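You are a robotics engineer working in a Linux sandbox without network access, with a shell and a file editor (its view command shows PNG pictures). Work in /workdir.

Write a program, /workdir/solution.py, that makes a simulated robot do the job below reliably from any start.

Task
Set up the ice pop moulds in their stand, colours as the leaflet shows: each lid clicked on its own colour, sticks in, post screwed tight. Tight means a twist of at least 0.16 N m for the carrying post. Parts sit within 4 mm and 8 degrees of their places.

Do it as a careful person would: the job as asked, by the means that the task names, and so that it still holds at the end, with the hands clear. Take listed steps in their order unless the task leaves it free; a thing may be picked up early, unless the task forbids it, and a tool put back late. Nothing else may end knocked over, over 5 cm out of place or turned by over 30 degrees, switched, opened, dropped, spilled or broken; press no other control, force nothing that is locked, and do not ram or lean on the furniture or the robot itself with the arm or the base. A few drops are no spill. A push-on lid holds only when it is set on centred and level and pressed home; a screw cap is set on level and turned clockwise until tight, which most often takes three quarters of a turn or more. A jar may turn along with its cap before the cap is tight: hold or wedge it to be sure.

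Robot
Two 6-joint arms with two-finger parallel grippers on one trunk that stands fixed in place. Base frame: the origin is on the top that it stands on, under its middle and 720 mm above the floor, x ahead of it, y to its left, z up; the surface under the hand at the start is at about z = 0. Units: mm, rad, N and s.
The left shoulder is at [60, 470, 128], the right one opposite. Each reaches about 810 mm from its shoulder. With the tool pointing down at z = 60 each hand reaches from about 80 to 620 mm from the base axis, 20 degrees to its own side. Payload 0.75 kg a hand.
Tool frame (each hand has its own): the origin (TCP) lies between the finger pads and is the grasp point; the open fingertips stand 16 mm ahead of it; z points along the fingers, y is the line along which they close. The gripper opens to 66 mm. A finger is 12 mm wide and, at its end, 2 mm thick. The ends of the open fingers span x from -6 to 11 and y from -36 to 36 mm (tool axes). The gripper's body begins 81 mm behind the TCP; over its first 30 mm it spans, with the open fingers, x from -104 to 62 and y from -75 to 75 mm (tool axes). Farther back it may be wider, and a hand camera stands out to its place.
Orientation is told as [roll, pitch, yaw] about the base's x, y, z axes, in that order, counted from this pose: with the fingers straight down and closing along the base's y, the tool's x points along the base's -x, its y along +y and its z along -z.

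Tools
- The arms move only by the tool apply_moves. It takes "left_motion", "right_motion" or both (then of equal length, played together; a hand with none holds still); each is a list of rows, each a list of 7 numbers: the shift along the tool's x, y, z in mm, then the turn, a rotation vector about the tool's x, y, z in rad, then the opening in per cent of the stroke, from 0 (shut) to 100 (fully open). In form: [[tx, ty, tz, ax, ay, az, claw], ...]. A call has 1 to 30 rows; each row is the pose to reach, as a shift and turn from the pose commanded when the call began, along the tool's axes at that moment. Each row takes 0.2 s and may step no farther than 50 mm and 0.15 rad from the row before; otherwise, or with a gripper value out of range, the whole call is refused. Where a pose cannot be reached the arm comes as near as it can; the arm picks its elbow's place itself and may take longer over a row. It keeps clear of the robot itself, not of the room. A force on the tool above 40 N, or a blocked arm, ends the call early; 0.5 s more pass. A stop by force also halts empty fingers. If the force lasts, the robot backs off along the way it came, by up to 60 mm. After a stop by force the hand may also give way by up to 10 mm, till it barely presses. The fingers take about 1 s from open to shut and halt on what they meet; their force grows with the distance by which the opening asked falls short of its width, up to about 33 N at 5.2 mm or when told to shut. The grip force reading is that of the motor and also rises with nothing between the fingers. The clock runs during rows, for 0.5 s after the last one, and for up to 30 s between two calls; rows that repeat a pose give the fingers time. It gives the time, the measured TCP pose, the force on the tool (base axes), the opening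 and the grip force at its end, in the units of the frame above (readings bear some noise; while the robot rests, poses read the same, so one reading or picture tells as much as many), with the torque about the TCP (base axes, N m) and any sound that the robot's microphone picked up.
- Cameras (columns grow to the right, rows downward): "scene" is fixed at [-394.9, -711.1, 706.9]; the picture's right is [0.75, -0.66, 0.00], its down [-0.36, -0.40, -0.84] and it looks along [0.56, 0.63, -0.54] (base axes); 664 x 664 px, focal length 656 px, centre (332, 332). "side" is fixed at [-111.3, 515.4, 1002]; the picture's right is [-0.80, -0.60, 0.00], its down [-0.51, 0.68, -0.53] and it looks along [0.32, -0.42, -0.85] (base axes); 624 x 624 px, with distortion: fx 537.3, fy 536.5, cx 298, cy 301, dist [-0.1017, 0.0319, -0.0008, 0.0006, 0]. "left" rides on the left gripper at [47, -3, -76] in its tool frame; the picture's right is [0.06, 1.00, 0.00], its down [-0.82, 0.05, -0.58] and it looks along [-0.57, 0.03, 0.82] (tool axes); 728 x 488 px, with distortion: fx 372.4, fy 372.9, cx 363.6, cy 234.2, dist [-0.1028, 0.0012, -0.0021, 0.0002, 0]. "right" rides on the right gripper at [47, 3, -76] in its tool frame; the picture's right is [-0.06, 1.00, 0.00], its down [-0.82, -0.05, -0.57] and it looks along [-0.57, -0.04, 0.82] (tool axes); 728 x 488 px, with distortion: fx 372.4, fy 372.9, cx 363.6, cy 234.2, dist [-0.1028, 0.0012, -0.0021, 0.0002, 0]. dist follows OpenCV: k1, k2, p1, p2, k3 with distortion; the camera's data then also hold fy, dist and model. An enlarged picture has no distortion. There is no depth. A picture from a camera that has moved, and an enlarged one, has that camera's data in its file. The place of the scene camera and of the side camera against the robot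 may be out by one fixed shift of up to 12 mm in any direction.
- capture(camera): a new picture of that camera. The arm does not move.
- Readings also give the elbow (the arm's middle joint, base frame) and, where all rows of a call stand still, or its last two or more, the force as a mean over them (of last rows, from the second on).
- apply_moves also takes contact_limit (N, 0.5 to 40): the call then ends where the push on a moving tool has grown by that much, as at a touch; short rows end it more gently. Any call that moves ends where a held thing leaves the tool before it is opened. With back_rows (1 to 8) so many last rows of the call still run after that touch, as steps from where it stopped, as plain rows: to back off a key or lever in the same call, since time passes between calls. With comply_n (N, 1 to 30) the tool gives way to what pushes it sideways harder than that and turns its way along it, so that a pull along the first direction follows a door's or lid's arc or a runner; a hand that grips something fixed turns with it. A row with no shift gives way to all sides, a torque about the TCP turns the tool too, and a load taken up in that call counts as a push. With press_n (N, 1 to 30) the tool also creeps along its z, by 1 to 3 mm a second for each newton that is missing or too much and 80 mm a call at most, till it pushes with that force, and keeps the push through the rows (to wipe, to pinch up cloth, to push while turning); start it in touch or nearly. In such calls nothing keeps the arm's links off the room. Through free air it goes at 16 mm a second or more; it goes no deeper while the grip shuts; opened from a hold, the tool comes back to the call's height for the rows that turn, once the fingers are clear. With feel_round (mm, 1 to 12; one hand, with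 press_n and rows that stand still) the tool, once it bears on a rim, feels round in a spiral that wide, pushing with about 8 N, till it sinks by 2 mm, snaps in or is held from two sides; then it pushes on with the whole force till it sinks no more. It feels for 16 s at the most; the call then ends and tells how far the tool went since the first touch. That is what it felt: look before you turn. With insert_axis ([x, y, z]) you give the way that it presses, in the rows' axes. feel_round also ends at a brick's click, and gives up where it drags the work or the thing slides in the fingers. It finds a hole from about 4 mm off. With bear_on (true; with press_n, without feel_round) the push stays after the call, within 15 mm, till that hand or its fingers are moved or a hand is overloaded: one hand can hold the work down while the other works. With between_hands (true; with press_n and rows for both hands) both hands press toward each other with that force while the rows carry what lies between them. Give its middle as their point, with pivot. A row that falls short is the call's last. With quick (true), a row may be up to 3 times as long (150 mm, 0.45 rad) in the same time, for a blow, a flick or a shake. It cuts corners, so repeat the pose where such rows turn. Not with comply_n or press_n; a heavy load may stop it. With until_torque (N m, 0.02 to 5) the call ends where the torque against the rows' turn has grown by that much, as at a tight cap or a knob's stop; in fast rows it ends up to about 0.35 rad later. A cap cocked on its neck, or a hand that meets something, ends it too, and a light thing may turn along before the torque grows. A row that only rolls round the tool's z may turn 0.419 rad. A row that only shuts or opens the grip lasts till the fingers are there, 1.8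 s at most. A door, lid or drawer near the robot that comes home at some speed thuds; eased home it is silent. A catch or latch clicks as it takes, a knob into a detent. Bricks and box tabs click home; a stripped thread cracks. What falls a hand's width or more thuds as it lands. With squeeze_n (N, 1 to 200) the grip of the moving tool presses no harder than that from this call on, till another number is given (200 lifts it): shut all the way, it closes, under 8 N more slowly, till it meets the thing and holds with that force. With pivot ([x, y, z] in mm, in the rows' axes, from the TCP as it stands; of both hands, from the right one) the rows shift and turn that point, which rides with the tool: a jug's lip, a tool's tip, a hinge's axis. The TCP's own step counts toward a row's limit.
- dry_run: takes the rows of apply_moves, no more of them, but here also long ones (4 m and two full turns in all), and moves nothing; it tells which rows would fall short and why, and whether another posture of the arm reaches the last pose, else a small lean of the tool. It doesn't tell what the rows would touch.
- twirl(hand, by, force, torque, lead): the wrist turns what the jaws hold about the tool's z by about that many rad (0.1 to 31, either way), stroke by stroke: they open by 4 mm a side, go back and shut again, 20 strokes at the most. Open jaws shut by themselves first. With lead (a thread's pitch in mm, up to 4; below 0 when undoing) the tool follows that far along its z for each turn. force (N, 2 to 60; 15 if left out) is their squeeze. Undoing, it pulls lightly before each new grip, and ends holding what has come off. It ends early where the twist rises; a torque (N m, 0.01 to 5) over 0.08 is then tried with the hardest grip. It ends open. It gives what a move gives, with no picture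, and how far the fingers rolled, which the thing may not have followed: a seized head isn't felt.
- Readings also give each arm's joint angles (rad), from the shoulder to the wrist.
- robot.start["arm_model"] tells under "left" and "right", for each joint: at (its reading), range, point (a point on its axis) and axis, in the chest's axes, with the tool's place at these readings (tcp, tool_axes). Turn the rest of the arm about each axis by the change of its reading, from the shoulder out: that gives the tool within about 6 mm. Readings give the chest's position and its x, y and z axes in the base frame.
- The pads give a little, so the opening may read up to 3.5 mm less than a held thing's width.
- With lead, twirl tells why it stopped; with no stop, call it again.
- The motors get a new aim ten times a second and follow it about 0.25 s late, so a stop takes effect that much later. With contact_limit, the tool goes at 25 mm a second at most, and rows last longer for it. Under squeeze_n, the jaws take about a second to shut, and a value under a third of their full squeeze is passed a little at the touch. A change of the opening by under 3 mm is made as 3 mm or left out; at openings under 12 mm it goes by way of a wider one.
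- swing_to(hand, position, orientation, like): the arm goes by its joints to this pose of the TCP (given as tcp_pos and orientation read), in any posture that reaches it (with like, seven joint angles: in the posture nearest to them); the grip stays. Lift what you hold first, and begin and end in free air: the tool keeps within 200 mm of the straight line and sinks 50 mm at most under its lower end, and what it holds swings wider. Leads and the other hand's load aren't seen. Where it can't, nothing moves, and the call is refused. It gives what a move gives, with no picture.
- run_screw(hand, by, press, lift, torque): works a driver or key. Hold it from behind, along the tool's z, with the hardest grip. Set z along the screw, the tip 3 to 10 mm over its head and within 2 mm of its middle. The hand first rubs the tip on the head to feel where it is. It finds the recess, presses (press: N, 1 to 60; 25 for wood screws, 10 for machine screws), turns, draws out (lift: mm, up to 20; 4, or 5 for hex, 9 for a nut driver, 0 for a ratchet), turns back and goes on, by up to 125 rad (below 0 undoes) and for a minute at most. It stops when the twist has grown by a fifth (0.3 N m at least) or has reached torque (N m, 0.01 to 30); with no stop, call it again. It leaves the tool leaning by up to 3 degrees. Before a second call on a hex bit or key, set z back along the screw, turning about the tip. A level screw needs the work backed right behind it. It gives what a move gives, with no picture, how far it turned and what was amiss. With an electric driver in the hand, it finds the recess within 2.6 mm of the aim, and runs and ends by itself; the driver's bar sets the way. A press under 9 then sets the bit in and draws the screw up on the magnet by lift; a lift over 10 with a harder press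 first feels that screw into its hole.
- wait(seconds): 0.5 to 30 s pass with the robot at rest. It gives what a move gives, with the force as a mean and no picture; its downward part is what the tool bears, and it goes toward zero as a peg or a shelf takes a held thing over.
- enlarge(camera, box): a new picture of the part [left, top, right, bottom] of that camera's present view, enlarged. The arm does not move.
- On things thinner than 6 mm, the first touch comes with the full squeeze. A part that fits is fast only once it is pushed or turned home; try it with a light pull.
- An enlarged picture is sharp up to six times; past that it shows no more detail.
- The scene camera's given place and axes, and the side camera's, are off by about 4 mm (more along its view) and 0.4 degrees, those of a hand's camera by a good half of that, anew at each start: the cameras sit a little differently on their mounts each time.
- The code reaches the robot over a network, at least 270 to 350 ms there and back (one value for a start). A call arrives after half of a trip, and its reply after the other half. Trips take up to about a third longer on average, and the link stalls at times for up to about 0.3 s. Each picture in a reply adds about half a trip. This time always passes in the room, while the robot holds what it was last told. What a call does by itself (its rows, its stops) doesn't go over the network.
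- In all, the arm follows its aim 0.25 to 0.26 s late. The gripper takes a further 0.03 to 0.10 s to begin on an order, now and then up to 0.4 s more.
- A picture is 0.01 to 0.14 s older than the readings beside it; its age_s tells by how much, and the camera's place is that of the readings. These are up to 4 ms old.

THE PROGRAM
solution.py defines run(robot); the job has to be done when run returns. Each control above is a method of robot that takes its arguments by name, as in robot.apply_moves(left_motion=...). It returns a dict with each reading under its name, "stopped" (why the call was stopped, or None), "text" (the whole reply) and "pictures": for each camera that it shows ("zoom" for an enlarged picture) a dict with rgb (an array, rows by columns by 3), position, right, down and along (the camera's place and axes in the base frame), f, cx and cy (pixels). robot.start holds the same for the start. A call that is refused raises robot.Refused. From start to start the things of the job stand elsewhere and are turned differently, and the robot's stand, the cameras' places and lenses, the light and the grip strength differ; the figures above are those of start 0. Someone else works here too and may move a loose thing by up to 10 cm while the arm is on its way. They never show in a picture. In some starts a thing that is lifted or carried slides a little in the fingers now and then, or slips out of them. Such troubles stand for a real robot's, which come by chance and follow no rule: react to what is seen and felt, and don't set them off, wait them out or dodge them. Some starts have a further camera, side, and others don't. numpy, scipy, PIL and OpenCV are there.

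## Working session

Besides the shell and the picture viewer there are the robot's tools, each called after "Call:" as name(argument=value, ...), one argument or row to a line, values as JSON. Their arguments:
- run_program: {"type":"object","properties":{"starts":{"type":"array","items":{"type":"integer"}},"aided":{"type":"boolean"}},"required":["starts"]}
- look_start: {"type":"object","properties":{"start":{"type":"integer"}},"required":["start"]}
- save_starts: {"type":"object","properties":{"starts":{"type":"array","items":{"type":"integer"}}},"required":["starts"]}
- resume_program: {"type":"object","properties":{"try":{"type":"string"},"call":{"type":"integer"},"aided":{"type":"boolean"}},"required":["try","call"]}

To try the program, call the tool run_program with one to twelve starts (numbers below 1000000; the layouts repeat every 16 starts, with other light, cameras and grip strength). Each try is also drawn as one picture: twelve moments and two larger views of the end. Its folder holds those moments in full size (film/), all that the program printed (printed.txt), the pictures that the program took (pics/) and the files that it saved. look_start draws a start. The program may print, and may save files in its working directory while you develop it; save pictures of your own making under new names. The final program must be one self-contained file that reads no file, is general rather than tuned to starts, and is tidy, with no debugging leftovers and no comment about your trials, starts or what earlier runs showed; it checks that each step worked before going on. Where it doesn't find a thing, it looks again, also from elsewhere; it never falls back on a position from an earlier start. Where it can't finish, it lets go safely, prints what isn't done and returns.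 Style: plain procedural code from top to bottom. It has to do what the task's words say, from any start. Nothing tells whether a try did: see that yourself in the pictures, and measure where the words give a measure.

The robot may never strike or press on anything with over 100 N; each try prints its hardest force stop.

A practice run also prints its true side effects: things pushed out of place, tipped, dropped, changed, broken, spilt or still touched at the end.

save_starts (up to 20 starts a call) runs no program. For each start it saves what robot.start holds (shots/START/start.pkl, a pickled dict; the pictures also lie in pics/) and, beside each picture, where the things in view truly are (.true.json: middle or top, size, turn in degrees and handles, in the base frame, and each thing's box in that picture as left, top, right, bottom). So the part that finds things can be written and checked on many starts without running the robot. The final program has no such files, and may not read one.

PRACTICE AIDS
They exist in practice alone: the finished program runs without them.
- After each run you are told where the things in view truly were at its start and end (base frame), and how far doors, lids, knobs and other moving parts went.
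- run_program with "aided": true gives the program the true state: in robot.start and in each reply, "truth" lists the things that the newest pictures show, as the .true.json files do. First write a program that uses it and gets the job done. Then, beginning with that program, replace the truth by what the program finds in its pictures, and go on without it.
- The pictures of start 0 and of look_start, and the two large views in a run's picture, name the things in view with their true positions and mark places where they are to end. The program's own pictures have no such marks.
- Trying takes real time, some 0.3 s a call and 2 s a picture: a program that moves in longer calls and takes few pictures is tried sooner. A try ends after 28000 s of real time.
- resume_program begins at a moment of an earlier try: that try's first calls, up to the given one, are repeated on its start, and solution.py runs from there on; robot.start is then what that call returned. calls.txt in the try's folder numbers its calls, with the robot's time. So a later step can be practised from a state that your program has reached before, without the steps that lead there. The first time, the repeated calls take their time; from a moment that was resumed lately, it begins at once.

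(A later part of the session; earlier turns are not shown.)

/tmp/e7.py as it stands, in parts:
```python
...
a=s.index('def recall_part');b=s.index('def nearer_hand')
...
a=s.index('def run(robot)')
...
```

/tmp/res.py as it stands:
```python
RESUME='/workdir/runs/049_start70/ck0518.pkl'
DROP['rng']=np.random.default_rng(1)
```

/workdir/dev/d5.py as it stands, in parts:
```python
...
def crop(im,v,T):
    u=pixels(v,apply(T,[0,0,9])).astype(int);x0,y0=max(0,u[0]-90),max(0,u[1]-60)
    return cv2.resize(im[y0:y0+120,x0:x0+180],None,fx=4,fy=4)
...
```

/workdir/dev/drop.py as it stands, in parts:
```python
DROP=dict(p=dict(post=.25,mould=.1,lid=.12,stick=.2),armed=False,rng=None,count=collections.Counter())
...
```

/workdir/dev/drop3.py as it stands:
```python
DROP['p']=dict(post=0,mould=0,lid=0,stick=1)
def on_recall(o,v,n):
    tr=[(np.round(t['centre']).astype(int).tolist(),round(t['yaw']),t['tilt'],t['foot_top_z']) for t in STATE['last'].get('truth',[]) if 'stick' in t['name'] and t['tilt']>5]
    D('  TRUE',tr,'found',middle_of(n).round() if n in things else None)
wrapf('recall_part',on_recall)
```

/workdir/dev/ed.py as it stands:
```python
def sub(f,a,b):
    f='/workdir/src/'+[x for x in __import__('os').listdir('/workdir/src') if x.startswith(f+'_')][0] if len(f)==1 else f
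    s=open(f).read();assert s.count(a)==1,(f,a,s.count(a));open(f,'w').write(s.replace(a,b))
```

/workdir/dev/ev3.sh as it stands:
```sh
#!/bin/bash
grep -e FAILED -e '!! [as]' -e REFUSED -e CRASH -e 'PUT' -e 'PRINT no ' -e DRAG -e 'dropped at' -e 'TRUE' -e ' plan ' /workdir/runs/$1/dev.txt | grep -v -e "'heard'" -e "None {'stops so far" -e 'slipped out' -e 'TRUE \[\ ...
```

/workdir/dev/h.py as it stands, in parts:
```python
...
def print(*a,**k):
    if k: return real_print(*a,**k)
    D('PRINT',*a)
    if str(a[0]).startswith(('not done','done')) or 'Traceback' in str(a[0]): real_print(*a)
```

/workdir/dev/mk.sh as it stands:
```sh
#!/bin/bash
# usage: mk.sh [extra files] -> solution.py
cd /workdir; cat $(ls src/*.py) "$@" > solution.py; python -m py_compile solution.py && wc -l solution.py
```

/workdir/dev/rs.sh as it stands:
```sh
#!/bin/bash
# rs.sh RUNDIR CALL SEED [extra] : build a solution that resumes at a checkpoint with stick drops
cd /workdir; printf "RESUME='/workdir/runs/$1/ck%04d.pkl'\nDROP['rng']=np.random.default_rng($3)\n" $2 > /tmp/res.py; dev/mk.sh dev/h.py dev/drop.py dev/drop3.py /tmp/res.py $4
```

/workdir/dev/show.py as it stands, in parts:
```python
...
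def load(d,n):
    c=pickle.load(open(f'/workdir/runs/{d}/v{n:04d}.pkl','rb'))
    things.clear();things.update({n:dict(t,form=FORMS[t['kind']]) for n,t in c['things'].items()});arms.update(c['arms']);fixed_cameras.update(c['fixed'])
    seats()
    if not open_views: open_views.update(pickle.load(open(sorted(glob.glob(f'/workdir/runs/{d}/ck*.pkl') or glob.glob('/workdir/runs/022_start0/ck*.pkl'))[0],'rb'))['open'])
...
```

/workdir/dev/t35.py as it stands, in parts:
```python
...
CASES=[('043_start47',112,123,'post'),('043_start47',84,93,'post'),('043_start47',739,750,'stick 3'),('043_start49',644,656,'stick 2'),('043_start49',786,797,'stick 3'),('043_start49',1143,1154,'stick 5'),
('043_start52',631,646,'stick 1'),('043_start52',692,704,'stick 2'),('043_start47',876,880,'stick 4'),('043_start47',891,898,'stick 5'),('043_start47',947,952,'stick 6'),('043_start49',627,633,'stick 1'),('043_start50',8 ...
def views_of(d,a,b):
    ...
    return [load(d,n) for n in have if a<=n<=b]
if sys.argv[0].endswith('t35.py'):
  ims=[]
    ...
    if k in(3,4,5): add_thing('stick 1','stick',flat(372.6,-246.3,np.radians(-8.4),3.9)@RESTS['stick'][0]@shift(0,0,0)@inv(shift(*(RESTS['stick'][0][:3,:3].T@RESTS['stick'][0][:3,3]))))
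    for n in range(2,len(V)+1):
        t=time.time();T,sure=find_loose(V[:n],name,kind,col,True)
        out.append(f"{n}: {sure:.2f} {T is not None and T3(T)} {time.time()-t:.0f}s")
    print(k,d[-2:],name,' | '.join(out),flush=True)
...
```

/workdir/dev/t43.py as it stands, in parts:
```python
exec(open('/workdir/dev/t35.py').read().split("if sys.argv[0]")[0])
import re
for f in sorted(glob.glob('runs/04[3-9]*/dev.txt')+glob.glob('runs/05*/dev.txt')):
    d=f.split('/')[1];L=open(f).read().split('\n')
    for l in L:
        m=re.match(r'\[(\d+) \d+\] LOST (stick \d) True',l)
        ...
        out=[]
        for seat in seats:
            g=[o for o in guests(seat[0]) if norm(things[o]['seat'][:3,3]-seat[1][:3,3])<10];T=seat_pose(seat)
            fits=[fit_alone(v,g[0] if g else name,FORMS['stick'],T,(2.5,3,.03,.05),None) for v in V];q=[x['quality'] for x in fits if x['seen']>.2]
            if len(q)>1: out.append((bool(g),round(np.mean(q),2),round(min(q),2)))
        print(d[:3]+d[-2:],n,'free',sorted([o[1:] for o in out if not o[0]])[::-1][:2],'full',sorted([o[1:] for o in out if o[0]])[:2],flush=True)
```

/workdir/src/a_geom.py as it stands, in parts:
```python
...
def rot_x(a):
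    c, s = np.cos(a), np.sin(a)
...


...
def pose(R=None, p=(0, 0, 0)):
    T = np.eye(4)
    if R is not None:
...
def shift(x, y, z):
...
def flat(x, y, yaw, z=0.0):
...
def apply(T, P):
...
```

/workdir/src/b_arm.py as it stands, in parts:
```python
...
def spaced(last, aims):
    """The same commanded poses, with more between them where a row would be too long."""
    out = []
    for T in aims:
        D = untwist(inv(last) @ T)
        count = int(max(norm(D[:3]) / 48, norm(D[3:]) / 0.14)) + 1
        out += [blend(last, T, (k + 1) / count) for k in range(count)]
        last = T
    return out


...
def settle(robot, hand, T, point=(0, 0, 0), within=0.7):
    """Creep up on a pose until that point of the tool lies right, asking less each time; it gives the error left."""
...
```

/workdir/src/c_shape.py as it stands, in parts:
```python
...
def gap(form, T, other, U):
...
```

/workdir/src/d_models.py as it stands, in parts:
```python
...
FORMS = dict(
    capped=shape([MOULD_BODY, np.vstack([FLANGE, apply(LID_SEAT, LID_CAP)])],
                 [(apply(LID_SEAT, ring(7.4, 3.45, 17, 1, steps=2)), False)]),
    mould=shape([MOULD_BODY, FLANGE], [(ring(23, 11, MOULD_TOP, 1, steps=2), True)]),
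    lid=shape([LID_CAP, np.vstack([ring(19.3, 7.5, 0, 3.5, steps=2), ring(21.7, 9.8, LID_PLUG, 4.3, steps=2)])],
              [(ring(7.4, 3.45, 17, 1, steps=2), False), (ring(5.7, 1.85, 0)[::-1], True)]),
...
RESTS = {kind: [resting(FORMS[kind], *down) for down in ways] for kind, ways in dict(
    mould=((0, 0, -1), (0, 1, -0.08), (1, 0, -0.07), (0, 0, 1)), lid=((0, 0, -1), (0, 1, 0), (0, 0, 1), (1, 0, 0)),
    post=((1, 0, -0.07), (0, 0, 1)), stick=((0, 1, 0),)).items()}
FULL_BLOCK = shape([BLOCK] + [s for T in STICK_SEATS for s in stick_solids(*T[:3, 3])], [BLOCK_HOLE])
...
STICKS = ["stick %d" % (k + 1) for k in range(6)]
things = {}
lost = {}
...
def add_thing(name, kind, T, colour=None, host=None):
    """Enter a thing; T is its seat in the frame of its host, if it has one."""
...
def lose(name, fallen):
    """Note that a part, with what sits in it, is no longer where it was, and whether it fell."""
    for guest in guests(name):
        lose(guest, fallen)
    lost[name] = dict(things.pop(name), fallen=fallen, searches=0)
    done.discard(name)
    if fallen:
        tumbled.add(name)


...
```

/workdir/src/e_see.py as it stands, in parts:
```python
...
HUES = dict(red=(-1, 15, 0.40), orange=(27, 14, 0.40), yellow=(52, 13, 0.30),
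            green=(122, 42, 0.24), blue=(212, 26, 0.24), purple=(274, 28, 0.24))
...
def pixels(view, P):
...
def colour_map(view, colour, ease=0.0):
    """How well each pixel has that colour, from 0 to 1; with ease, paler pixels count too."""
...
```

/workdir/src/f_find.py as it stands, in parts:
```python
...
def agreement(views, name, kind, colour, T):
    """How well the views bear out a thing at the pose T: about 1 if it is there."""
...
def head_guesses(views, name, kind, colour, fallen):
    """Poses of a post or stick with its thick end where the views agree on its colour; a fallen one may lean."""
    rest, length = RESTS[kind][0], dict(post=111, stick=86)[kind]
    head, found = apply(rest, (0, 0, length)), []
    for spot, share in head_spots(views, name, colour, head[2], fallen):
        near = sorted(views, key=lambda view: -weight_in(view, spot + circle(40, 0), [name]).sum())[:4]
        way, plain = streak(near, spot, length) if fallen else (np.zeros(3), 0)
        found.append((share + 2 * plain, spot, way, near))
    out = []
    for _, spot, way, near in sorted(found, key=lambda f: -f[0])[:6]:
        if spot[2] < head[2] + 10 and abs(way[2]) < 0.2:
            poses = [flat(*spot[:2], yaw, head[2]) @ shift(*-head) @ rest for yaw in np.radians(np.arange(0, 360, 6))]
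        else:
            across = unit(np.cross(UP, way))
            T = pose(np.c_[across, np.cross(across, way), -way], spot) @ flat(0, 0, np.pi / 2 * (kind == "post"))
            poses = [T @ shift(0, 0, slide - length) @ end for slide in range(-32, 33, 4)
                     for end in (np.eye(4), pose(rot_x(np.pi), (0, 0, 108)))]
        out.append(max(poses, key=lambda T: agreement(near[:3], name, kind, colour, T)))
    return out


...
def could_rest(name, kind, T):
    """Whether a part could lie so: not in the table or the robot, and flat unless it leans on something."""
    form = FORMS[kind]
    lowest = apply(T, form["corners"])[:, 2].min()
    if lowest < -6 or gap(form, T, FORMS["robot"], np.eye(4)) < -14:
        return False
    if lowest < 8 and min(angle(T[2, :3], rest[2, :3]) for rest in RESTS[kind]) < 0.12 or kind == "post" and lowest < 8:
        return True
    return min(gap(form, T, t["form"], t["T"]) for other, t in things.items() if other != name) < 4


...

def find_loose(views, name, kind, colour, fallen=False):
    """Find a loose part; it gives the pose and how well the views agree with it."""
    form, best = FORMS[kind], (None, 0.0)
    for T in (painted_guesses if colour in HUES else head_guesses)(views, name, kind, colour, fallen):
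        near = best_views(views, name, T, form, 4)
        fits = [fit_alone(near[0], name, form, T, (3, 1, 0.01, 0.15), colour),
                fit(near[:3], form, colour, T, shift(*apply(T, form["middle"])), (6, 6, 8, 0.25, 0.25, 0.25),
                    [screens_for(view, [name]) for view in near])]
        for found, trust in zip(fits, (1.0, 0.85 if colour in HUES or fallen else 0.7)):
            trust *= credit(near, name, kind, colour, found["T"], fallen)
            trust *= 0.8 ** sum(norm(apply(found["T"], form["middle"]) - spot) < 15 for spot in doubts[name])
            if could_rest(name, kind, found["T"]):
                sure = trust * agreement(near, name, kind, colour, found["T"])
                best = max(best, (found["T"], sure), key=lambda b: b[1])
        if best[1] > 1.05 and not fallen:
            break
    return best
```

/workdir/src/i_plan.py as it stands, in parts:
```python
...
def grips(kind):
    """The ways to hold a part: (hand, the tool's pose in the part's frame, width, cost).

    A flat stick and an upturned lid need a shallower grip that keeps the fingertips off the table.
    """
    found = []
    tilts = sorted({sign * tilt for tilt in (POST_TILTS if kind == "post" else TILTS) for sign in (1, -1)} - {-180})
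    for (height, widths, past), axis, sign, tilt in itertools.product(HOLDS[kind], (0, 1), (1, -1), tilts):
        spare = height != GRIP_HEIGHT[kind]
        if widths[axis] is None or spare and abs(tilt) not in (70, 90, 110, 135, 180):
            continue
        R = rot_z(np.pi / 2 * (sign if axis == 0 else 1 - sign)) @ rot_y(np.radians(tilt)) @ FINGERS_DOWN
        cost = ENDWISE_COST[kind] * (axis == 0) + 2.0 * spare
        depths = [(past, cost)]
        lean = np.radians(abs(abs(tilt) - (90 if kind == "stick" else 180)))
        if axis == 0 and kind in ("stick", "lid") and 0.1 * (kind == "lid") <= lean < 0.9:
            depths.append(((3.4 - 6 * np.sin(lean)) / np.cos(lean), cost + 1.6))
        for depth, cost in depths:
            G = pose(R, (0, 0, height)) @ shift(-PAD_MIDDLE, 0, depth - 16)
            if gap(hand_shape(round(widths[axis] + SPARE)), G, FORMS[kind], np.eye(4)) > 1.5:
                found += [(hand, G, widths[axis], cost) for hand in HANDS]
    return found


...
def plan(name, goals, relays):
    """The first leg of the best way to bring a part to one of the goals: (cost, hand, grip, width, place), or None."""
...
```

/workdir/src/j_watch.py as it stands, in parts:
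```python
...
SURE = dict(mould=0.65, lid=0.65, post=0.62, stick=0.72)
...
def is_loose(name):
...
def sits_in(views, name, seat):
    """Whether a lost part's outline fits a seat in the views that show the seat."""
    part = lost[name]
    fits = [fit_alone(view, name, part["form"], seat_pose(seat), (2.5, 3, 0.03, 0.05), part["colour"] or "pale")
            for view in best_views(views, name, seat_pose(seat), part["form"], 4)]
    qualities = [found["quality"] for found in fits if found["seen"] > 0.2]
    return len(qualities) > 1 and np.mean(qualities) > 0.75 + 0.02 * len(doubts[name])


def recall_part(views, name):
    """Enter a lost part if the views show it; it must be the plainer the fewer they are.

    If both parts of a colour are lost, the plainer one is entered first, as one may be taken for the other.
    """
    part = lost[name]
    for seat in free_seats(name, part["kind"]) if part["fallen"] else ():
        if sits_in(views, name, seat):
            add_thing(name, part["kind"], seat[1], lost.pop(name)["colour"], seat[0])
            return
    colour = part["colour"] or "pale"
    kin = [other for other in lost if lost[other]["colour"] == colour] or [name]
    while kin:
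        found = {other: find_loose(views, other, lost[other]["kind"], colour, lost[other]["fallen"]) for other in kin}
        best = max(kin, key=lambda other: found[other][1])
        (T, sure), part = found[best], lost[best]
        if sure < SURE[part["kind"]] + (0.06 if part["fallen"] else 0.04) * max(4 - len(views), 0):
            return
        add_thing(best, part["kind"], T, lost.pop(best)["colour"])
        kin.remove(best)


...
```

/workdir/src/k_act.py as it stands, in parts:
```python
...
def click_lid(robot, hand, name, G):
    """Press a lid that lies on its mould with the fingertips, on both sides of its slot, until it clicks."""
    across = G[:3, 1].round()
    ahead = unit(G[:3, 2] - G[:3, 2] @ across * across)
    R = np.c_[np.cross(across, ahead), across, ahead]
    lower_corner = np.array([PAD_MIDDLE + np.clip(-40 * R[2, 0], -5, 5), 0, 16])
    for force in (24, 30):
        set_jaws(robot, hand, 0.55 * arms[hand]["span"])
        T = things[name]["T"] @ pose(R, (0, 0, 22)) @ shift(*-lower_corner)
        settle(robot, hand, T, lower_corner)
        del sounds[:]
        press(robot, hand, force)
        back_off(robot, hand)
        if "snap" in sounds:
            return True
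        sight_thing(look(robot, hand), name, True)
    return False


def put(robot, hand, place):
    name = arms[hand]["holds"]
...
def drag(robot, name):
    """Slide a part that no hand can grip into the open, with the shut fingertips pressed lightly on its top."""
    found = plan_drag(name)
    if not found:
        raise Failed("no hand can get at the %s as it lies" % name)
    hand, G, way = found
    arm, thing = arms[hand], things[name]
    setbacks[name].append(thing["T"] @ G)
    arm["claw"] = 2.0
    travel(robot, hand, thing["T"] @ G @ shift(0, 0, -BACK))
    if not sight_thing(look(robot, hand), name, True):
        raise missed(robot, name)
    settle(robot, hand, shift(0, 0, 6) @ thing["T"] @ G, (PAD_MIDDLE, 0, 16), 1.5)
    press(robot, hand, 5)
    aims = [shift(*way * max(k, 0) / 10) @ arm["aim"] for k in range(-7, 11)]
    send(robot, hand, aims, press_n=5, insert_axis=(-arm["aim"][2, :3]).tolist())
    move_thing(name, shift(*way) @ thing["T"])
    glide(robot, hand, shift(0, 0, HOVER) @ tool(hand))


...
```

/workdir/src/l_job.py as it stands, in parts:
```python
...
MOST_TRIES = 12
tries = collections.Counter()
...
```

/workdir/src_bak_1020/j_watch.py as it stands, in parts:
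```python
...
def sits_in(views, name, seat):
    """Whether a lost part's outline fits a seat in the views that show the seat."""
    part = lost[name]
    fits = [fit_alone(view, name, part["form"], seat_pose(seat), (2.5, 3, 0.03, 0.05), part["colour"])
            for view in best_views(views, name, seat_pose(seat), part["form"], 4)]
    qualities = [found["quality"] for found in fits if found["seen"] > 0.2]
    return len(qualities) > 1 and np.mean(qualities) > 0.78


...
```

```bash
cd /workdir; sed -i 's/\bopen(f)/open(f)/; s/out=\[\]/res=[]/; s/out\.append/res.append/; s/in out if/in res if/g; s/;L=open/;LL=open/; s/for l in L:/for l in LL:/' dev/t43.py; sed -n 5,16p dev/show.py | cut -c1-200; timeout 570 python dev/t43.py 2>&1 | sed -e 's/np.float64//g' -e 's/[()]//g' -e 's/0\././g' | tail -30
```

```text
    for n,t in things.items():
        if t['host'] and 'seat' not in t:
            L=inv(things[t['host']]['T'])@t['T']
            c=dict(mould=SLOTS,lid=[LID_SEAT],stick=STICK_SEATS if t['host']=='block' else [STICK_SEAT],post=[level(L)@shift(0,0,64)])[t['kind']]
            t['seat']=min([S@H for S in c for H in (np.eye(4),HALF_TURN)],key=lambda S:norm(S[:3,3]-L[:3,3])+50*norm(S[:3,0]-L[:3,0]))
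def load(d,n):
    c=pickle.load(open(f'/workdir/runs/{d}/v{n:04d}.pkl','rb'))
    things.clear();things.update({n:dict(t,form=FORMS[t['kind']]) for n,t in c['things'].items()});arms.update(c['arms']);fixed_cameras.update(c['fixed'])
    seats()
    if not open_views: open_views.update(pickle.load(open(sorted(glob.glob(f'/workdir/runs/{d}/ck*.pkl') or glob.glob('/workdir/runs/022_start0/ck*.pkl'))[0],'rb'))['open'])
    return dict(c['view'],rgb=cv2.imdecode(c['png'],1),number=next(view_numbers))
if __name__=='__main__' and sys.argv[0].endswith('show.py'):
04347 569 free [.99, .98, .5, .43] full []
Traceback most recent call last:
  File "/workdir/dev/t43.py", line 10, in <module>
    V=views_ofd,ns[0],ns[-1];name=m[2];things.popname,None
  File "<string>", line 6, in views_of
  File "<string>", line 13, in load
TypeError: 'list' object is not callable
```

```bash
cd /workdir; sed -i 's/seats=\[/SS=[/; s/in seats:/in SS:/' dev/t43.py; timeout 570 python dev/t43.py 2>&1 | sed -e 's/np.float64//g' -e 's/[()]//g' -e 's/0\././g' | tail -30
```

```text
04350 773 free [.93, .89, .35, .27] full []
04352 630 free [.48, .46, .38, .23] full []
04352 691 free [.42, .35, .4, .19] full []
04352 925 free [.4, .36] full []
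04352 970 free [.54, .46, .38, .36] full []
04352 1135 free [.46, .43] full []
04352 1135 free [.46, .43] full []
04352 1146 free [.44, .42] full []
04352 1146 free [.44, .42] full []
04352 1161 free [.47, .45] full []
04352 1161 free [.47, .45] full []
04759 780 free [.53, .46, .45, .4] full [.87, .75, 1.0, 1.0]
04760 626 free [.4, .28] full []
04760 774 free [.36, .25, .3, .19] full [.71, .4]
04760 839 free [.64, .5, .39, .23] full []
04760 984 free [.54, .42, .33, .18] full []
04761 786 free [.39, .3, .39, .24] full [.97, .94]
04762 665 free [] full []
04762 709 free [.52, .45] full [.95, .89]
04762 920 free [] full [.65, .62]
04762 1029 free [] full [.94, .93]
05270 530 free [.94, .93] full [.94, .92, .95, .91]
05270 595 free [.47, .28, .36, .32] full []
05270 611 free [.94, .88, .4, .33] full [.9, .83, .91, .89]
05270 625 free [.96, .93, .47, .31] full [.93, .87, 1.0, 1.0]
05270 647 free [.89, .69] full []
05270 692 free [.88, .86, .42, .29] full []
05270 823 free [.38, .36] full [.97, .94]
05270 893 free [] full []
05270 1213 free [] full [.97, .96]
```

```bash
cd /workdir; sed -i "s/glob.glob('runs\/04\[3-9\]\*\/dev.txt')+glob.glob('runs\/05\*\/dev.txt')/glob.glob('runs\/043_start4*\/dev.txt')+glob.glob('runs\/043_start50\/dev.txt')+glob.glob('runs\/04[45]*\/dev.txt')/" dev/t43.py; timeout 570 python dev/t43.py 2>&1 | sed -e 's/np.float64//g' -e 's/[()]//g' -e 's/0\././g' | cut -c1-50 | tail -30; grep -h 'recall stick.* in [a-z]* *[a-z]*\.' runs/04[3-9]*/dev.txt | grep -v None | cut -c1-90; grep -A6 'LOST stick' runs/043_start50/dev.txt | grep -v fit | sed -n 1,1p;  grep 'stick' runs/043_start50/dev.txt | grep -v ' fit ' | awk -F'[[ ]' '$2>765 && $2<830' | cut -c1-110 | head -12
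```

```text
04347 569 free [.99, .98, .5, .43] full []
04347 738 free [.28, .17, .2, .2] full [.93, .9]
04347 875 free [] full []
04347 890 free [.39, .27, .35, .23] full [.95, .87
04347 946 free [] full []
04347 1098 free [.35, .22, .16, .1] full []
04347 1196 free [] full []
04347 1332 free [] full [.97, .94]
04349 626 free [.38, .24] full [.93, .88, .95, .85
04349 643 free [.38, .26, .3, .26] full [.9, .8, .
04349 785 free [.45, .39, .35, .15] full []
04349 1029 free [.29, .11] full []
04349 1142 free [.51, .48, .45, .24] full []
04349 1302 free [] full []
04349 1322 free [] full []
04349 1328 free [.4, .33, .38, .17] full []
04349 1328 free [.4, .33, .38, .17] full []
04349 1328 free [.4, .33, .38, .17] full []
04349 1359 free [] full []
04349 1366 free [.34, .34] full []
04349 1366 free [.34, .34] full []
04350 578 free [.93, .9] full [.88, .8, .92, .87]
04350 773 free [.93, .89, .35, .27] full []
[1312 3924]   recall stick 1 (230.9,-113.7,41.5|-90.1 t0.6) in purple lid.
[578 1718] LOST stick 1 True
[770 2290] DROP stick 4 row 5
[773 2295] LOST stick 4 True
[773 2295] FAILED in send the stick 4 slipped out of the fingers
[773 2295] PRINT the stick 4 slipped out of the fingers
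[779 2308]   recall stick 4 (128.1,-136.5,3.6|-87.2 t90.1)
[779 2308] plan stick 5 (74.5,-239.0,8.6|-78.5 t0.0) 3.1 right x45 blue lid (238.4,70.3,40.3|-90.4 t1.0)
[783 2330]   recall stick 1 None
[804 2387] PRINT not done: the orange mould is not in its slot; the orange lid is not clicked on; the orange l
[804 2387] END real 2706s {'robot': '(0.0,0.0,0.0|0.0 t0.0)', 'stand': '(279.0,69.2,-2.3|89.9 t0.0)', 'leaflet
```

```bash
cd /workdir; cat > /tmp/e3.py <<'E'
exec(open('dev/ed.py').read())
sub('j','(2.5, 3, 0.03, 0.05), part["colour"] or "pale")','(2.5, 3, 0.03, 0.05), part["colour"])')
sub('j','np.mean(qualities) > 0.75 + 0.02','np.mean(qualities) > 0.77 + 0.02')
sub('f','''    """Whether a part could lie so: not in the table or the robot, and flat unless it leans on something."""
''','''    """Whether a part could lie so: not in the table or the robot, and flat unless it leans on something.

    What looks like a stick right at the leaflet is the leaflet's own white edge.
    """
''')
sub('f','''        return False
    if lowest < 8 and''','''        return False
    if kind == "stick" and gap(form, T, FORMS["leaflet"], things["leaflet"]["T"]) < 10:
        return False
    if lowest < 8 and''')
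E
python /tmp/e3.py; cat >> dev/drop3.py <<'E'
real_stick_tasks=stick_tasks
def stick_tasks():
    T=real_stick_tasks();loose=[t for t in T if t[0] in things and is_loose(t[0]) and tries[t[0]]<MOST_TRIES]
    return loose if loose and plan(*loose[0]) else T
def arm_drop2(robot,hand,*a):
    if lost or any(is_loose(n) for n in STICKS if n in things): DROP['armed']=False
inner=line_up
def line_up(robot,hand,*a):
    DROP['p']['stick']=0 if lost or any(is_loose(n) for n in STICKS if n in things) else 1
    return inner(robot,hand,*a)
E
dev/rs.sh 049_start70 518 2
```

```text
2627 solution.py
```

Call:
resume_program(
  try="049_start70",
  call=518,
  aided=true,
)

```text
start 70: the program ran to its end; ended at 2264 s after 361 calls; force stops 2, the hardest at 44 N; side effects: none; picture: runs/053_start70/film.png
truly, at the start (base frame, mm): red mould middle [497.0, 314.0, 44.0], turned 74.0 degrees; pop stick middle [224.0, -273.0, 61.0], turned -85.0 degrees; orange mould middle [68.0, 287.0, 44.0], turned 50.0 degrees; pop stick middle [228.0, -318.0, 61.0], turned -85.0 degrees; yellow mould middle [79.0, 188.0, 44.0], turned 148.0 degrees; pop stick middle [231.0, -363.0, 61.0], turned -85.0 degrees; green mould middle [166.0, 335.0, 44.0], turned -124.0 degrees; pop stick middle [180.0, -277.0, 61.0], turned -85.0 degrees; blue mould middle [451.0, 198.0, 44.0], turned -164.0 degrees; pop stick middle [184.0, -322.0, 61.0], turned -85.0 degrees; purple mould middle [397.0, 109.0, 44.0], turned 88.0 degrees; pop stick middle [187.0, -367.0, 61.0], turned -85.0 degrees; red lid middle [363.0, -418.0, 9.0], turned 17.0 degrees; orange lid middle [398.0, -146.0, 9.0], turned 79.0 degrees; yellow lid middle [381.0, -338.0, 9.0], turned 100.0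 degrees; green lid middle [374.0, -230.0, 9.0], turned 17.0 degrees
truly, at the end (base frame, mm): red mould middle [315.0, 55.0, 52.0], turned 90.0 degrees; pop stick middle [315.0, -29.0, 94.0], turned -89.0 degrees; orange mould middle [315.0, -29.0, 52.0], turned -90.0 degrees; pop stick middle [234.0, 56.0, 94.0], turned -90.0 degrees; yellow mould middle [315.0, -115.0, 52.0], turned 90.0 degrees; pop stick middle [315.0, -115.0, 94.0], turned 90.0 degrees; green mould middle [234.0, 56.0, 52.0], turned 90.0 degrees; pop stick middle [315.0, 55.0, 94.0], turned 90.0 degrees; blue mould middle [235.0, -31.0, 52.0], turned 90.0 degrees; pop stick middle [235.0, -31.0, 94.0], turned 90.0 degrees; purple mould middle [235.0, -114.0, 52.0], turned -90.0 degrees; pop stick middle [235.0, -115.0, 94.0], turned -89.0 degrees; red lid middle [315.0, 55.0, 98.0], turned -90.0 degrees; orange lid middle [315.0, -29.0, 98.0], turned 90.0 degrees; yellow lid middle [315.0, -115.0, 98.0], turned 90.0 degrees; green lid middle [234.0, 56.0, 98.0], turned 90.0 degrees
done
```

```bash
cd /workdir; dev/ev3.sh 053_start70 | head -70
```

```text
518 plan s1 (183,-274,7|-84 t0) 4 right x45 red
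528 dropped at [267,-3,298]
538 TRUE [([201,129,4],86,90,[0,8])] found [201. 133.   2.]
538 plan s1 (147,136,2|-93 t90) 22 left x-90 None (83,13,3|-30 t90)
560 plan s1 (82,12,3|-30 t90) 8 left x57 red
584 plan s2 (226,-271,8|-84 t0) 3 right x45 green
598 dropped at [230,-266,245]
606 TRUE [([38,-311,4],141,90,[0,8])] found [  43. -308.    4.]
606 plan s2 (9,-350,3|-38 t90) 14 right x70 yellow
630 plan s4 (231,-315,7|-84 t0) 3 right x45 green
643 dropped at [280,-82,343]
650 TRUE [([278,-131,66],178,90,[62,70])] found [ 280. -129.   62.]
650 plan s4 (280,-75,66|179 t94) 8 right x57 green
676 plan s2 (315,-111,38|-87 t0) 0 right x5 orange
697 put the s2 did not go in
697 plan s2 (315,-25,134|90 t0) 1 right x2 orange
707 plan s3 (188,-319,9|-84 t0) 0 right x-5 blue
718 dropped at [228,-214,263]
725 TRUE [([213,-201,57],164,77,[40,74])] found [ 215. -202.   58.]
725 plan s3 (200,-250,39|162 t70) 10 right x-90 None (156,-93,11|-60 t90)
735 !! apply_moves stopped in row 4 (right hand): the force on the tool passed its limit at 44 N (the readings
737 pick the fingers do not come to rest at the s3
737 plan s3 (199,-247,33|163 t69) 11 right x-70 None (156,-93,11|-60 t90)
760 plan s3 (156,-93,1|-60 t89) 7 right x45 blue
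786 plan s5 (190,-364,7|-84 t0) 0 right y0 yellow
797 dropped at [203,-357,236]
805 TRUE [([98,-353,4],-84,90,[0,8])] found [ 103. -351.    3.]
805 plan s6 (235,-360,7|-84 t0) 0 right y0 yellow
825 DRAG s5 (49,-357,3|-83 t90) ('right',array([-0.  ,-0 ,-06]),array([-42., 42.,  0.]))
831 !! apply_moves stopped in row 3 (right hand): the force on the tool passed its limit at 40 N (the readings
842 TRUE [([58,-312,4],-84,90,[0,8])] found [  61. -311.    3.]
842 plan s5 (7,-317,2|-83 t90) 8 right x57 purple
```

```bash
cd /workdir; awk -F'[[ ]' '($2>=727 && $2<=738) || ($2>=825 && $2<=838)' runs/053_start70/dev.txt | grep -v -e CHECK -e PRINT | cut -c1-230 | head -32; python dev/show.py 053_start70:731,733,828 -s 0.55 >/dev/null 2>&1 || sed -n 16,40p dev/show.py | cut -c1-160; ls runs/053_start70/v07[23]* runs/053_start70/v08[23]* | xargs -n1 basename | tr '\n' ' '
```

```text
[728 1878]     fit stick q0.88 n99 seen0.43 [ 0.3  1.9 -3.4] [1.2 1.8 0.6]
[730 1882]     fit stick q0.67 n124 seen0.38 [-0.1  0.3 -2. ] [ 0.3  0.7 -0.1]
[735 1891]   !! apply_moves stopped in row 4 (right hand): the force on the tool passed its limit at 44 N (the readings are from after the stop); the commanded pose is now the measured one {'stopped in row 4 (right hand)': 'the fo
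[736 1892]   settle [ 1.6 -0.7  5.4] F [ 2.4 -4.8  8.4]
[737 1894] FAILED in pick the fingers do not come to rest at the stick 3
[737 1894] plan stick 3 (199.5,-247.8,33.1|163.0 t69.6) 11.6 right x-70 None (156.8,-93.0,11.9|-60.0 t90.0)
[737 1894] pick
[825 2114]     fit capped q0.93 n100 seen0.42 [ 0.4 -0.1  2.3] [-0.3 -0.5 -0.5]
[825 2114]     fit stick q1.00 n57 seen0.56 [-0.  -0.5 -0.2] [ 0.4  0.4 -0.2]
[825 2114] DRAG stick 5 (49.7,-357.2,3.5|-83.3 t90.2) ('right', array([-0.  , -0.3 , -0.96]), array([-42.,  42.,   0.]))
[828 2126]     fit stick q0.90 n74 seen0.44 [-3.3 -4.4 -9.4] [-1.2 -0.  -0.5]
[831 2132]   !! apply_moves stopped in row 3 (right hand): the force on the tool passed its limit at 40 N (the readings are from after the stop); the commanded pose is now the measured one {'stopped in row 3 (right hand)': 'the fo
[832 2134]   settle [2.3 3.8 3.6] F [0.7 0.8 9.9]
[832 2134]   before (124.0,-343.4,22.7|-0.1 t162.3)
[834 2138]   press 5 (123.9,-342.9,22.6|-0.0 t162.4) F [-0.3, 1.4, 14.4]
[837 2146] LOST stick 5 True
[837 2146] find_again
v0723.pkl v0725.pkl v0728.pkl v0730.pkl v0739.pkl v0825.pkl v0828.pkl v0839.pkl 
```

```bash
cd /workdir; cat > dev/t44.py <<'E'
exec(open('/workdir/dev/lib.py').read())
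Z=collections.defaultdict(set)
for d in glob.glob('runs/04[689]*')+glob.glob('runs/05[1-3]*'):
    for f in glob.glob(d+'/v*.pkl'):
        c=pickle.load(open(f,'rb'));held=[a['holds'] for a in c['arms'].values()]
        for n,t in c['things'].items():
            if t['kind'] in RESTS and not t['host'] and n not in held:
                z=apply(t['T'],FORMS[t['kind']]['corners'])[:,2].min()
                if z<8: Z[t['kind']].add((round(z,2),d[-2:],n))
for k,z in Z.items(): print(k,len(z),np.percentile([a[0] for a in z],[0,1,5,25,50,75,95,99]).round(1))
E
python dev/t44.py
```

```text
lid 360 [-7.  -5.9 -4.4 -1.5 -0.5  0.1  1.4  2.9]
mould 276 [-4.8 -4.2 -3.  -1.1 -0.3  0.2  1.5  2.1]
post 37 [-4.  -3.7 -3.1 -0.6 -0.3  0.   2.3  4.6]
stick 43 [-5.4 -5.3 -4.1 -2.5 -1.6 -0.5  2.2  5.7]
```

```bash
cd /workdir; python - <<'E'
exec(open('dev/ed.py').read())
sub('k','settle(robot, hand, shift(0, 0, 6) @ thing["T"] @ G','settle(robot, hand, shift(0, 0, 14) @ thing["T"] @ G')
E
dev/rs.sh 049_start69 528 3
```

```text
2627 solution.py
```

Call:
resume_program(
  try="049_start69",
  call=528,
  aided=true,
)

```text
start 69: the program ran to its end; ended at 2725 s after 472 calls; force stops 0; side effects: none; picture: runs/054_start69/film.png
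truly, at the start (base frame, mm): red mould middle [71.0, 87.0, 44.0], turned -82.0 degrees; pop stick middle [232.0, -235.0, 61.0], turned -90.0 degrees; orange mould middle [547.0, 235.0, 44.0], turned -146.0 degrees; pop stick middle [232.0, -280.0, 61.0], turned -90.0 degrees; yellow mould middle [427.0, 32.0, 44.0], turned -85.0 degrees; pop stick middle [232.0, -325.0, 61.0], turned -90.0 degrees; green mould middle [404.0, 137.0, 44.0], turned 19.0 degrees; pop stick middle [188.0, -235.0, 61.0], turned -90.0 degrees; blue mould middle [434.0, 256.0, 44.0], turned -160.0 degrees; pop stick middle [188.0, -280.0, 61.0], turned -90.0 degrees; purple mould middle [443.0, 386.0, 44.0], turned -13.0 degrees; pop stick middle [188.0, -325.0, 61.0], turned -90.0 degrees; red lid middle [71.0, -90.0, 9.0], turned -104.0 degrees; orange lid middle [73.0, -288.0, 9.0], turned 106.0 degrees; yellow lid middle [317.0, -322.0, 9.0], turned -30.0 degrees; green lid middle [417.0, -143.0, 9.0], turned 153.0 degrees
truly, at the end (base frame, mm): red mould middle [316.0, 105.0, 52.0], turned 90.0 degrees; pop stick middle [235.0, 105.0, 94.0], turned -92.0 degrees; orange mould middle [315.0, 21.0, 52.0], turned 90.0 degrees; pop stick middle [315.0, 21.0, 94.0], turned -90.0 degrees; yellow mould middle [316.0, -64.0, 52.0], turned -90.0 degrees; pop stick middle [316.0, -64.0, 94.0], turned 92.0 degrees; green mould middle [235.0, 105.0, 52.0], turned 90.0 degrees; pop stick middle [315.0, 105.0, 94.0], turned -90.0 degrees; blue mould middle [235.0, 20.0, 52.0], turned 90.0 degrees; pop stick middle [184.0, -280.0, 53.0], turned -81.0 degrees; purple mould middle [235.0, -64.0, 52.0], turned -90.0 degrees; pop stick middle [235.0, 20.0, 94.0], turned 90.0 degrees; red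 lid middle [316.0, 105.0, 98.0], turned 90.0 degrees; orange lid middle [315.0, 21.0, 98.0], turned 89.0 degrees; yellow lid middle [316.0, -64.0, 98.0], turned -90.0 degrees; green lid middle [235.0, 105.0, 98.0], turned 90.0 degrees
not done: the purple lid has no stick
```

```bash
cd /workdir; dev/ev3.sh 054_start69 | head -70
```

```text
528 plan s1 (183,-235,7|-90 t0) 3 right x10 blue
547 dropped at [224,24,215]
557 TRUE [] found [236.  18.  96.]
557 plan s1 (234,17,41|-90 t1) 0 left x-5 red
581 plan s2 (230,-236,9|-90 t0) 3 right x-10 blue
593 dropped at [229,21,239]
604 TRUE [([82,90,4],-141,90,[0,8])] found [81. 89.  3.]
604 plan s2 (47,130,3|-141 t90) 10 left x70 green
630 plan s3 (184,-281,6|-90 t0) 3 right x-10 blue
642 dropped at [191,-231,252]
649 TRUE [([190,-272,74],-95,52,[33,115])] found None
693 find_again the s3 cannot be found
693 plan s4 (227,-281,8|-90 t0) 3 right x-10 blue
717 TRUE [([190,-272,74],-95,52,[33,115])] found None
765 find_again the s3 cannot be found
765 plan s4 (234,17,40|-90 t1) 1 left x5 orange
790 plan s5 (183,-326,7|-90 t0) 1 right x10 blue
799 pick the right hand did not get there (None)
799 plan s5 (183,-328,11|-90 t1) 1 right x10 blue
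821 plan s6 (225,-323,7|-90 t0) 0 right y0 yellow
866 TRUE [([184,-280,53],-81,90,[43,63])] found None
912 find_again the s3 cannot be found
936 TRUE [([184,-280,53],-81,90,[43,63])] found None
980 find_again the s3 cannot be found
```

```bash
cd /workdir; cat > dev/crop.py <<'E'
exec(open('/workdir/dev/t35.py').read().split("if sys.argv[0]")[0])
# crop.py RUN a b x y z [half] : crops round a point, with the pale map under them
rows=[]
for arg in sys.argv[1:]:
    d,a,b,x,y,z=arg.split(',');V=views_of(d,int(a),int(b))[:4];r=[]
    for v in V:
        c=pixels(v,np.array([x,y,z],float)).astype(int).clip((110,90),(618,398))
        pm=(colour_map(v,'pale')*255).astype(np.uint8)[...,None].repeat(3,2)
        r.append(np.vstack([x_[c[1]-90:c[1]+90,c[0]-110:c[0]+110] for x_ in(v['rgb'],pm)]))
    rows.append(np.hstack(r+[r[0]*0]*(4-len(r))))
cv2.imwrite('v/a.png',np.vstack(rows)[...,::-1])
E
python dev/crop.py 054_start69,643,660,190,-272,74 054_start69,860,875,184,-280,53
```

```text
(no output)
```

View /workdir/v/a.png

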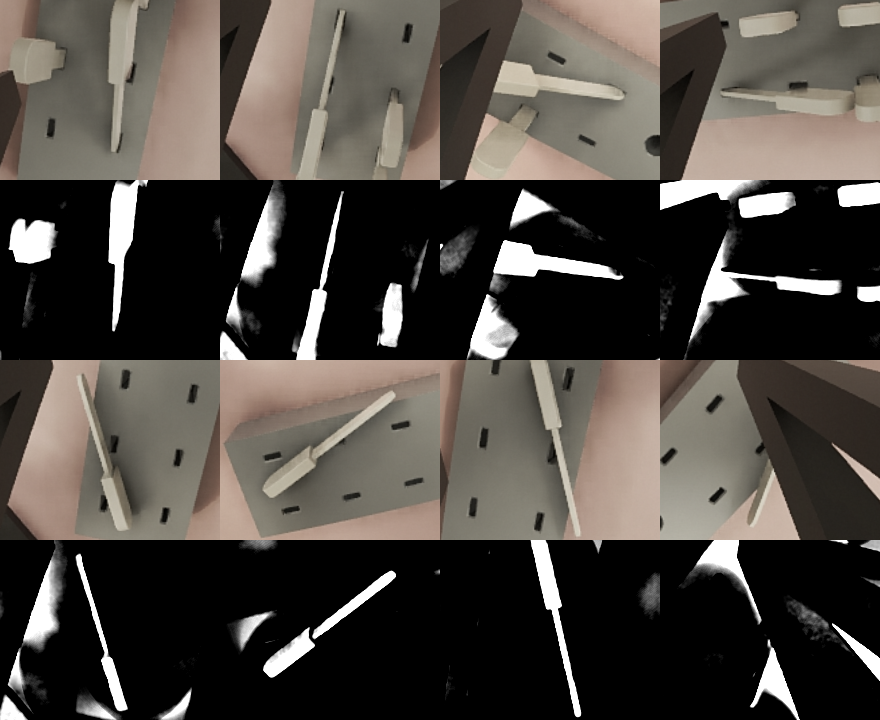

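```bash
cd /workdir; cat > /tmp/e4.py <<'E'
exec(open('dev/ed.py').read())
sub('d','stick=((0, 1, 0),)).items()}','stick=((0, 1, 0), (1, 0, 0))).items()}')
sub('f','''            poses = [T @ shift(0, 0, slide - length) @ end for slide in range(-32, 33, 4)
                     for end in (np.eye(4), pose(rot_x(np.pi), (0, 0, 108)))]
        out.append(max(poses, key=lambda T: agreement(near[:3], name, kind, colour, T)))
''','''            poses = [T @ shift(0, 0, slide - length) @ end @ roll for slide in range(-32, 33, 4)
                     for end in (np.eye(4), pose(rot_x(np.pi), (0, 0, 108))) for roll in rolls[::3]]
        score = functools.partial(agreement, near[:3], name, kind, colour)
        best = max(poses, key=score)
        out.append(max((best @ roll for roll in rolls), key=score))
''')
sub('f','''    out = []
    for _, spot, way, near in sorted''','''    out, rolls = [], [flat(0, 0, k * np.pi / 6) for k in range(6 if kind == "stick" else 1)]
    for _, spot, way, near in sorted''')
sub('i','''            depths.append(((3.4 - 6 * np.sin(lean)) / np.cos(lean), cost + 1.6))
''','''            depths.append(((3.4 - 6 * np.sin(lean)) / np.cos(lean), cost + 1.6))
        if axis == 1 and kind == "stick" and lean < 0.9:
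            depths.append((3.0, cost + 1.2))
''')
sub('i','A flat stick and an upturned lid need','A lying stick and an upturned lid need')
sub('/workdir/dev/t35.py',"('043_start50',579,589,'stick 1')]","('043_start50',579,589,'stick 1'),('054_start69',643,660,'stick 3'),('054_start69',860,875,'stick 3'),('047_start60',627,640,'stick 1'),('047_start60',775,790,'stick 9'),('047_start62',666,671,'stick 9'),('047_start62',710,722,'stick 9'),('053_start70',719,725,'stick 3'),('053_start70',644,650,'stick 4')]")
E
python /tmp/e4.py; cat dev/t35.sh; (python dev/t35.py a 18 20 22 24 2 4 6 8 10 > /tmp/a.txt & python dev/t35.py b 19 21 23 25 3 5 7 9 11 > /tmp/b.txt; wait); cat /tmp/a.txt /tmp/b.txt | sed -e 's/\([0-9]\)\.[0-9]\([,|) ]\)/\1\2/g' | cut -c1-150
```

```text
cd /workdir; export OMP_NUM_THREADS=1 OPENBLAS_NUM_THREADS=1
python dev/t35.py a ${1:-0 1 2 3 4 5 6 7} > /tmp/oa 2>&1 & python dev/t35.py b ${2:-8 9 10 11 12 13 14 15 16 17} > /tmp/ob 2>&1; wait; cat /tmp/oa /tmp/ob
python -c "
import pickle,sys;sys.path.insert(0,'/workdir/dev');from u import sheet
sheet(pickle.load(open('/tmp/imsa.pkl','rb'))+pickle.load(open('/tmp/imsb.pkl','rb')),8,'/workdir/v/a.png')"
18 69 stick 3 2: 0.52 (185,-325,102|-66 t143) 8s | 3: 1.09 (184,-232,39|-92 t55) 7s | 4: 0.91 (184,-232,38|-96 t51) 9s | 5: 0.91 (184,-232,38|-96 t51)
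20 60 stick 1 2: 0.95 (262,71,67|10 t90) 7s | 3: 0.38 (307,157,115|-133 t160) 9s | 4: 0.18 (264,-19,50|-167 t59) 8s | 5: 0.18 (264,-19,50|-167 t59) 8s
22 62 stick 9 2: 0.81 (209,202,53|124 t120) 4s | 3: 0.18 (314,117,69|44 t100) 6s
24 70 stick 3 2: 0.99 (200,-251,40|-28 t70) 6s
2 47 stick 3 2: 0.63 (266,-159,64|0 t89) 4s | 3: 0.72 (266,-161,64|-179 t89) 7s | 4: 0.38 (329,-145,62|89 t85) 8s
4 49 stick 3 2: 0.81 (332,102,127|71 t131) 6s | 3: 0.76 (332,103,134|69 t134) 9s | 4: 0.83 (333,103,132|69 t134) 7s
6 52 stick 1 2: 0.81 (214,-16,75|-107 t130) 5s | 3: 0.83 (214,-16,75|92 t130) 7s | 4: 1.08 (213,-16,76|93 t135) 7s
8 47 stick 4 2: 0.99 (415,-198,5|-6 t90) 4s
10 47 stick 6 2: 0.61 (453,-497,4|-82 t90) 3s
19 69 stick 3 2: 0.85 (157,-232,52|-132 t89) 6s | 3: 0.94 (157,-233,52|-156 t90) 9s | 4: 0.88 (157,-233,52|22 t90) 9s
21 60 stick 9 2: 0.53 (192,-187,46|84 t105) 4s | 3: 0.59 (190,-184,68|110 t125) 7s | 4: 0.59 (190,-184,68|110 t125) 7s | 5: 0.59 (190,-184,68|110 t125
23 62 stick 9 2: 0.55 (341,186,121|-89 t109) 7s | 3: 0.43 (185,-55,78|-105 t75) 7s
25 70 stick 4 2: 0.98 (280,-75,67|2 t94) 5s
3 49 stick 2 2: 0.93 (272,-214,47|-78 t116) 5s | 3: 0.96 (271,-214,48|96 t116) 7s | 4: 0.93 (271,-215,49|-82 t116) 8s
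5 49 stick 5 2: 0.92 (281,167,111|50 t95) 6s | 3: 0.72 (281,168,110|-133 t95) 7s | 4: 0.77 (280,166,116|-133 t99) 7s
7 52 stick 2 2: 0.81 (213,-16,75|-108 t130) 5s | 3: 0.98 (213,-16,75|82 t136) 7s
9 47 stick 5 2: 1.04 (267,-227,66|-179 t90) 4s | 3: 1.04 (267,-227,66|-179 t90) 5s
11 49 stick 1 2: 1.08 (355,-246,3|-15 t90) 6s
```

```bash
cd /workdir; cat > /tmp/e5.py <<'E'
exec(open('dev/ed.py').read())
sub('f','''def find_loose(views, name, kind, colour, fallen=False):
    """Find a loose part; it gives the pose and how well the views agree with it."""
    form, best = FORMS[kind], (None, 0.0)
    for T in (painted_guesses if colour in HUES else head_guesses)(views, name, kind, colour, fallen):
''','''def find_loose(views, name, kind, colour, fallen=False, hunch=None):
    """Find a loose part, trying a pose from fewer views too; it gives the pose and how well the views agree with it."""
    form, best = FORMS[kind], (None, 0.0)
    poses = (painted_guesses if colour in HUES else head_guesses)(views, name, kind, colour, fallen)
    for T in poses + ([] if hunch is None else [hunch]):
''')
sub('j','''        found = {other: find_loose(views, other, lost[other]["kind"], colour, lost[other]["fallen"]) for other in kin}
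        best = max(kin, key=lambda other: found[other][1])
        (T, sure), part = found[best], lost[best]
        if sure < SURE[part["kind"]] + (0.06 if part["fallen"] else 0.04) * max(4 - len(views), 0):
            return
        add_thing(best, part["kind"], T, lost.pop(best)["colour"])
''','''        for other in kin:
            part = lost[other]
            part["hunch"], part["sure"] = find_loose(views, other, part["kind"], colour, part["fallen"], part["hunch"])
        best = max(kin, key=lambda other: lost[other]["sure"])
        part = lost[best]
        if part["sure"] < SURE[part["kind"]] + (0.06 if part["fallen"] else 0.04) * max(4 - len(views), 0):
            return
        add_thing(best, part["kind"], part["hunch"], lost.pop(best)["colour"])
''')
sub('d','fallen=fallen, searches=0)','fallen=fallen, searches=0, hunch=None)')
t='/workdir/dev/t35.py'
sub(t,"T,sure=find_loose(V[:n],name,kind,col,True)","T,sure=find_loose(V[:n],name,kind,col,True,T if n>2 else None)")
sub(t,"range(2,len(V)+1)","range(2,min(len(V),4)+1)")
sub(t,' {time.time()-t:.0f}s"','"')
E
python /tmp/e5.py; bash dev/t35.sh "20 22 2 10" "21 23 18 14 15" | sed -e 's/\([0-9]\)\.[0-9]\([,|) ]\)/\1\2/g' | cut -c1-150
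```

```text
20 60 stick 1 2: 0.95 (262,71,67|10 t90) | 3: 1.04 (262,71,67|10 t90) | 4: 0.92 (262,71,67|10 t90)
22 62 stick 9 2: 0.81 (209,202,53|124 t120) | 3: 0.97 (209,201,52|125 t119)
2 47 stick 3 2: 0.63 (266,-159,64|0 t89) | 3: 0.79 (266,-159,65|0 t89) | 4: 0.64 (267,-161,64|0 t89)
10 47 stick 6 2: 0.61 (453,-497,4|-82 t90)
21 60 stick 9 2: 0.53 (192,-187,46|84 t105) | 3: 0.59 (190,-184,68|110 t125) | 4: 0.59 (190,-184,68|110 t125)
23 62 stick 9 2: 0.55 (341,186,121|-89 t109) | 3: 0.43 (185,-55,78|-105 t75)
18 69 stick 3 2: 0.52 (185,-325,102|-66 t143) | 3: 1.09 (184,-232,39|-92 t55) | 4: 0.93 (184,-232,39|-94 t55)
14 52 stick 4 2: 0.99 (210,-16,75|85 t134)
15 52 stick 5 2: 0.83 (28,45,3|-89 t90)
```

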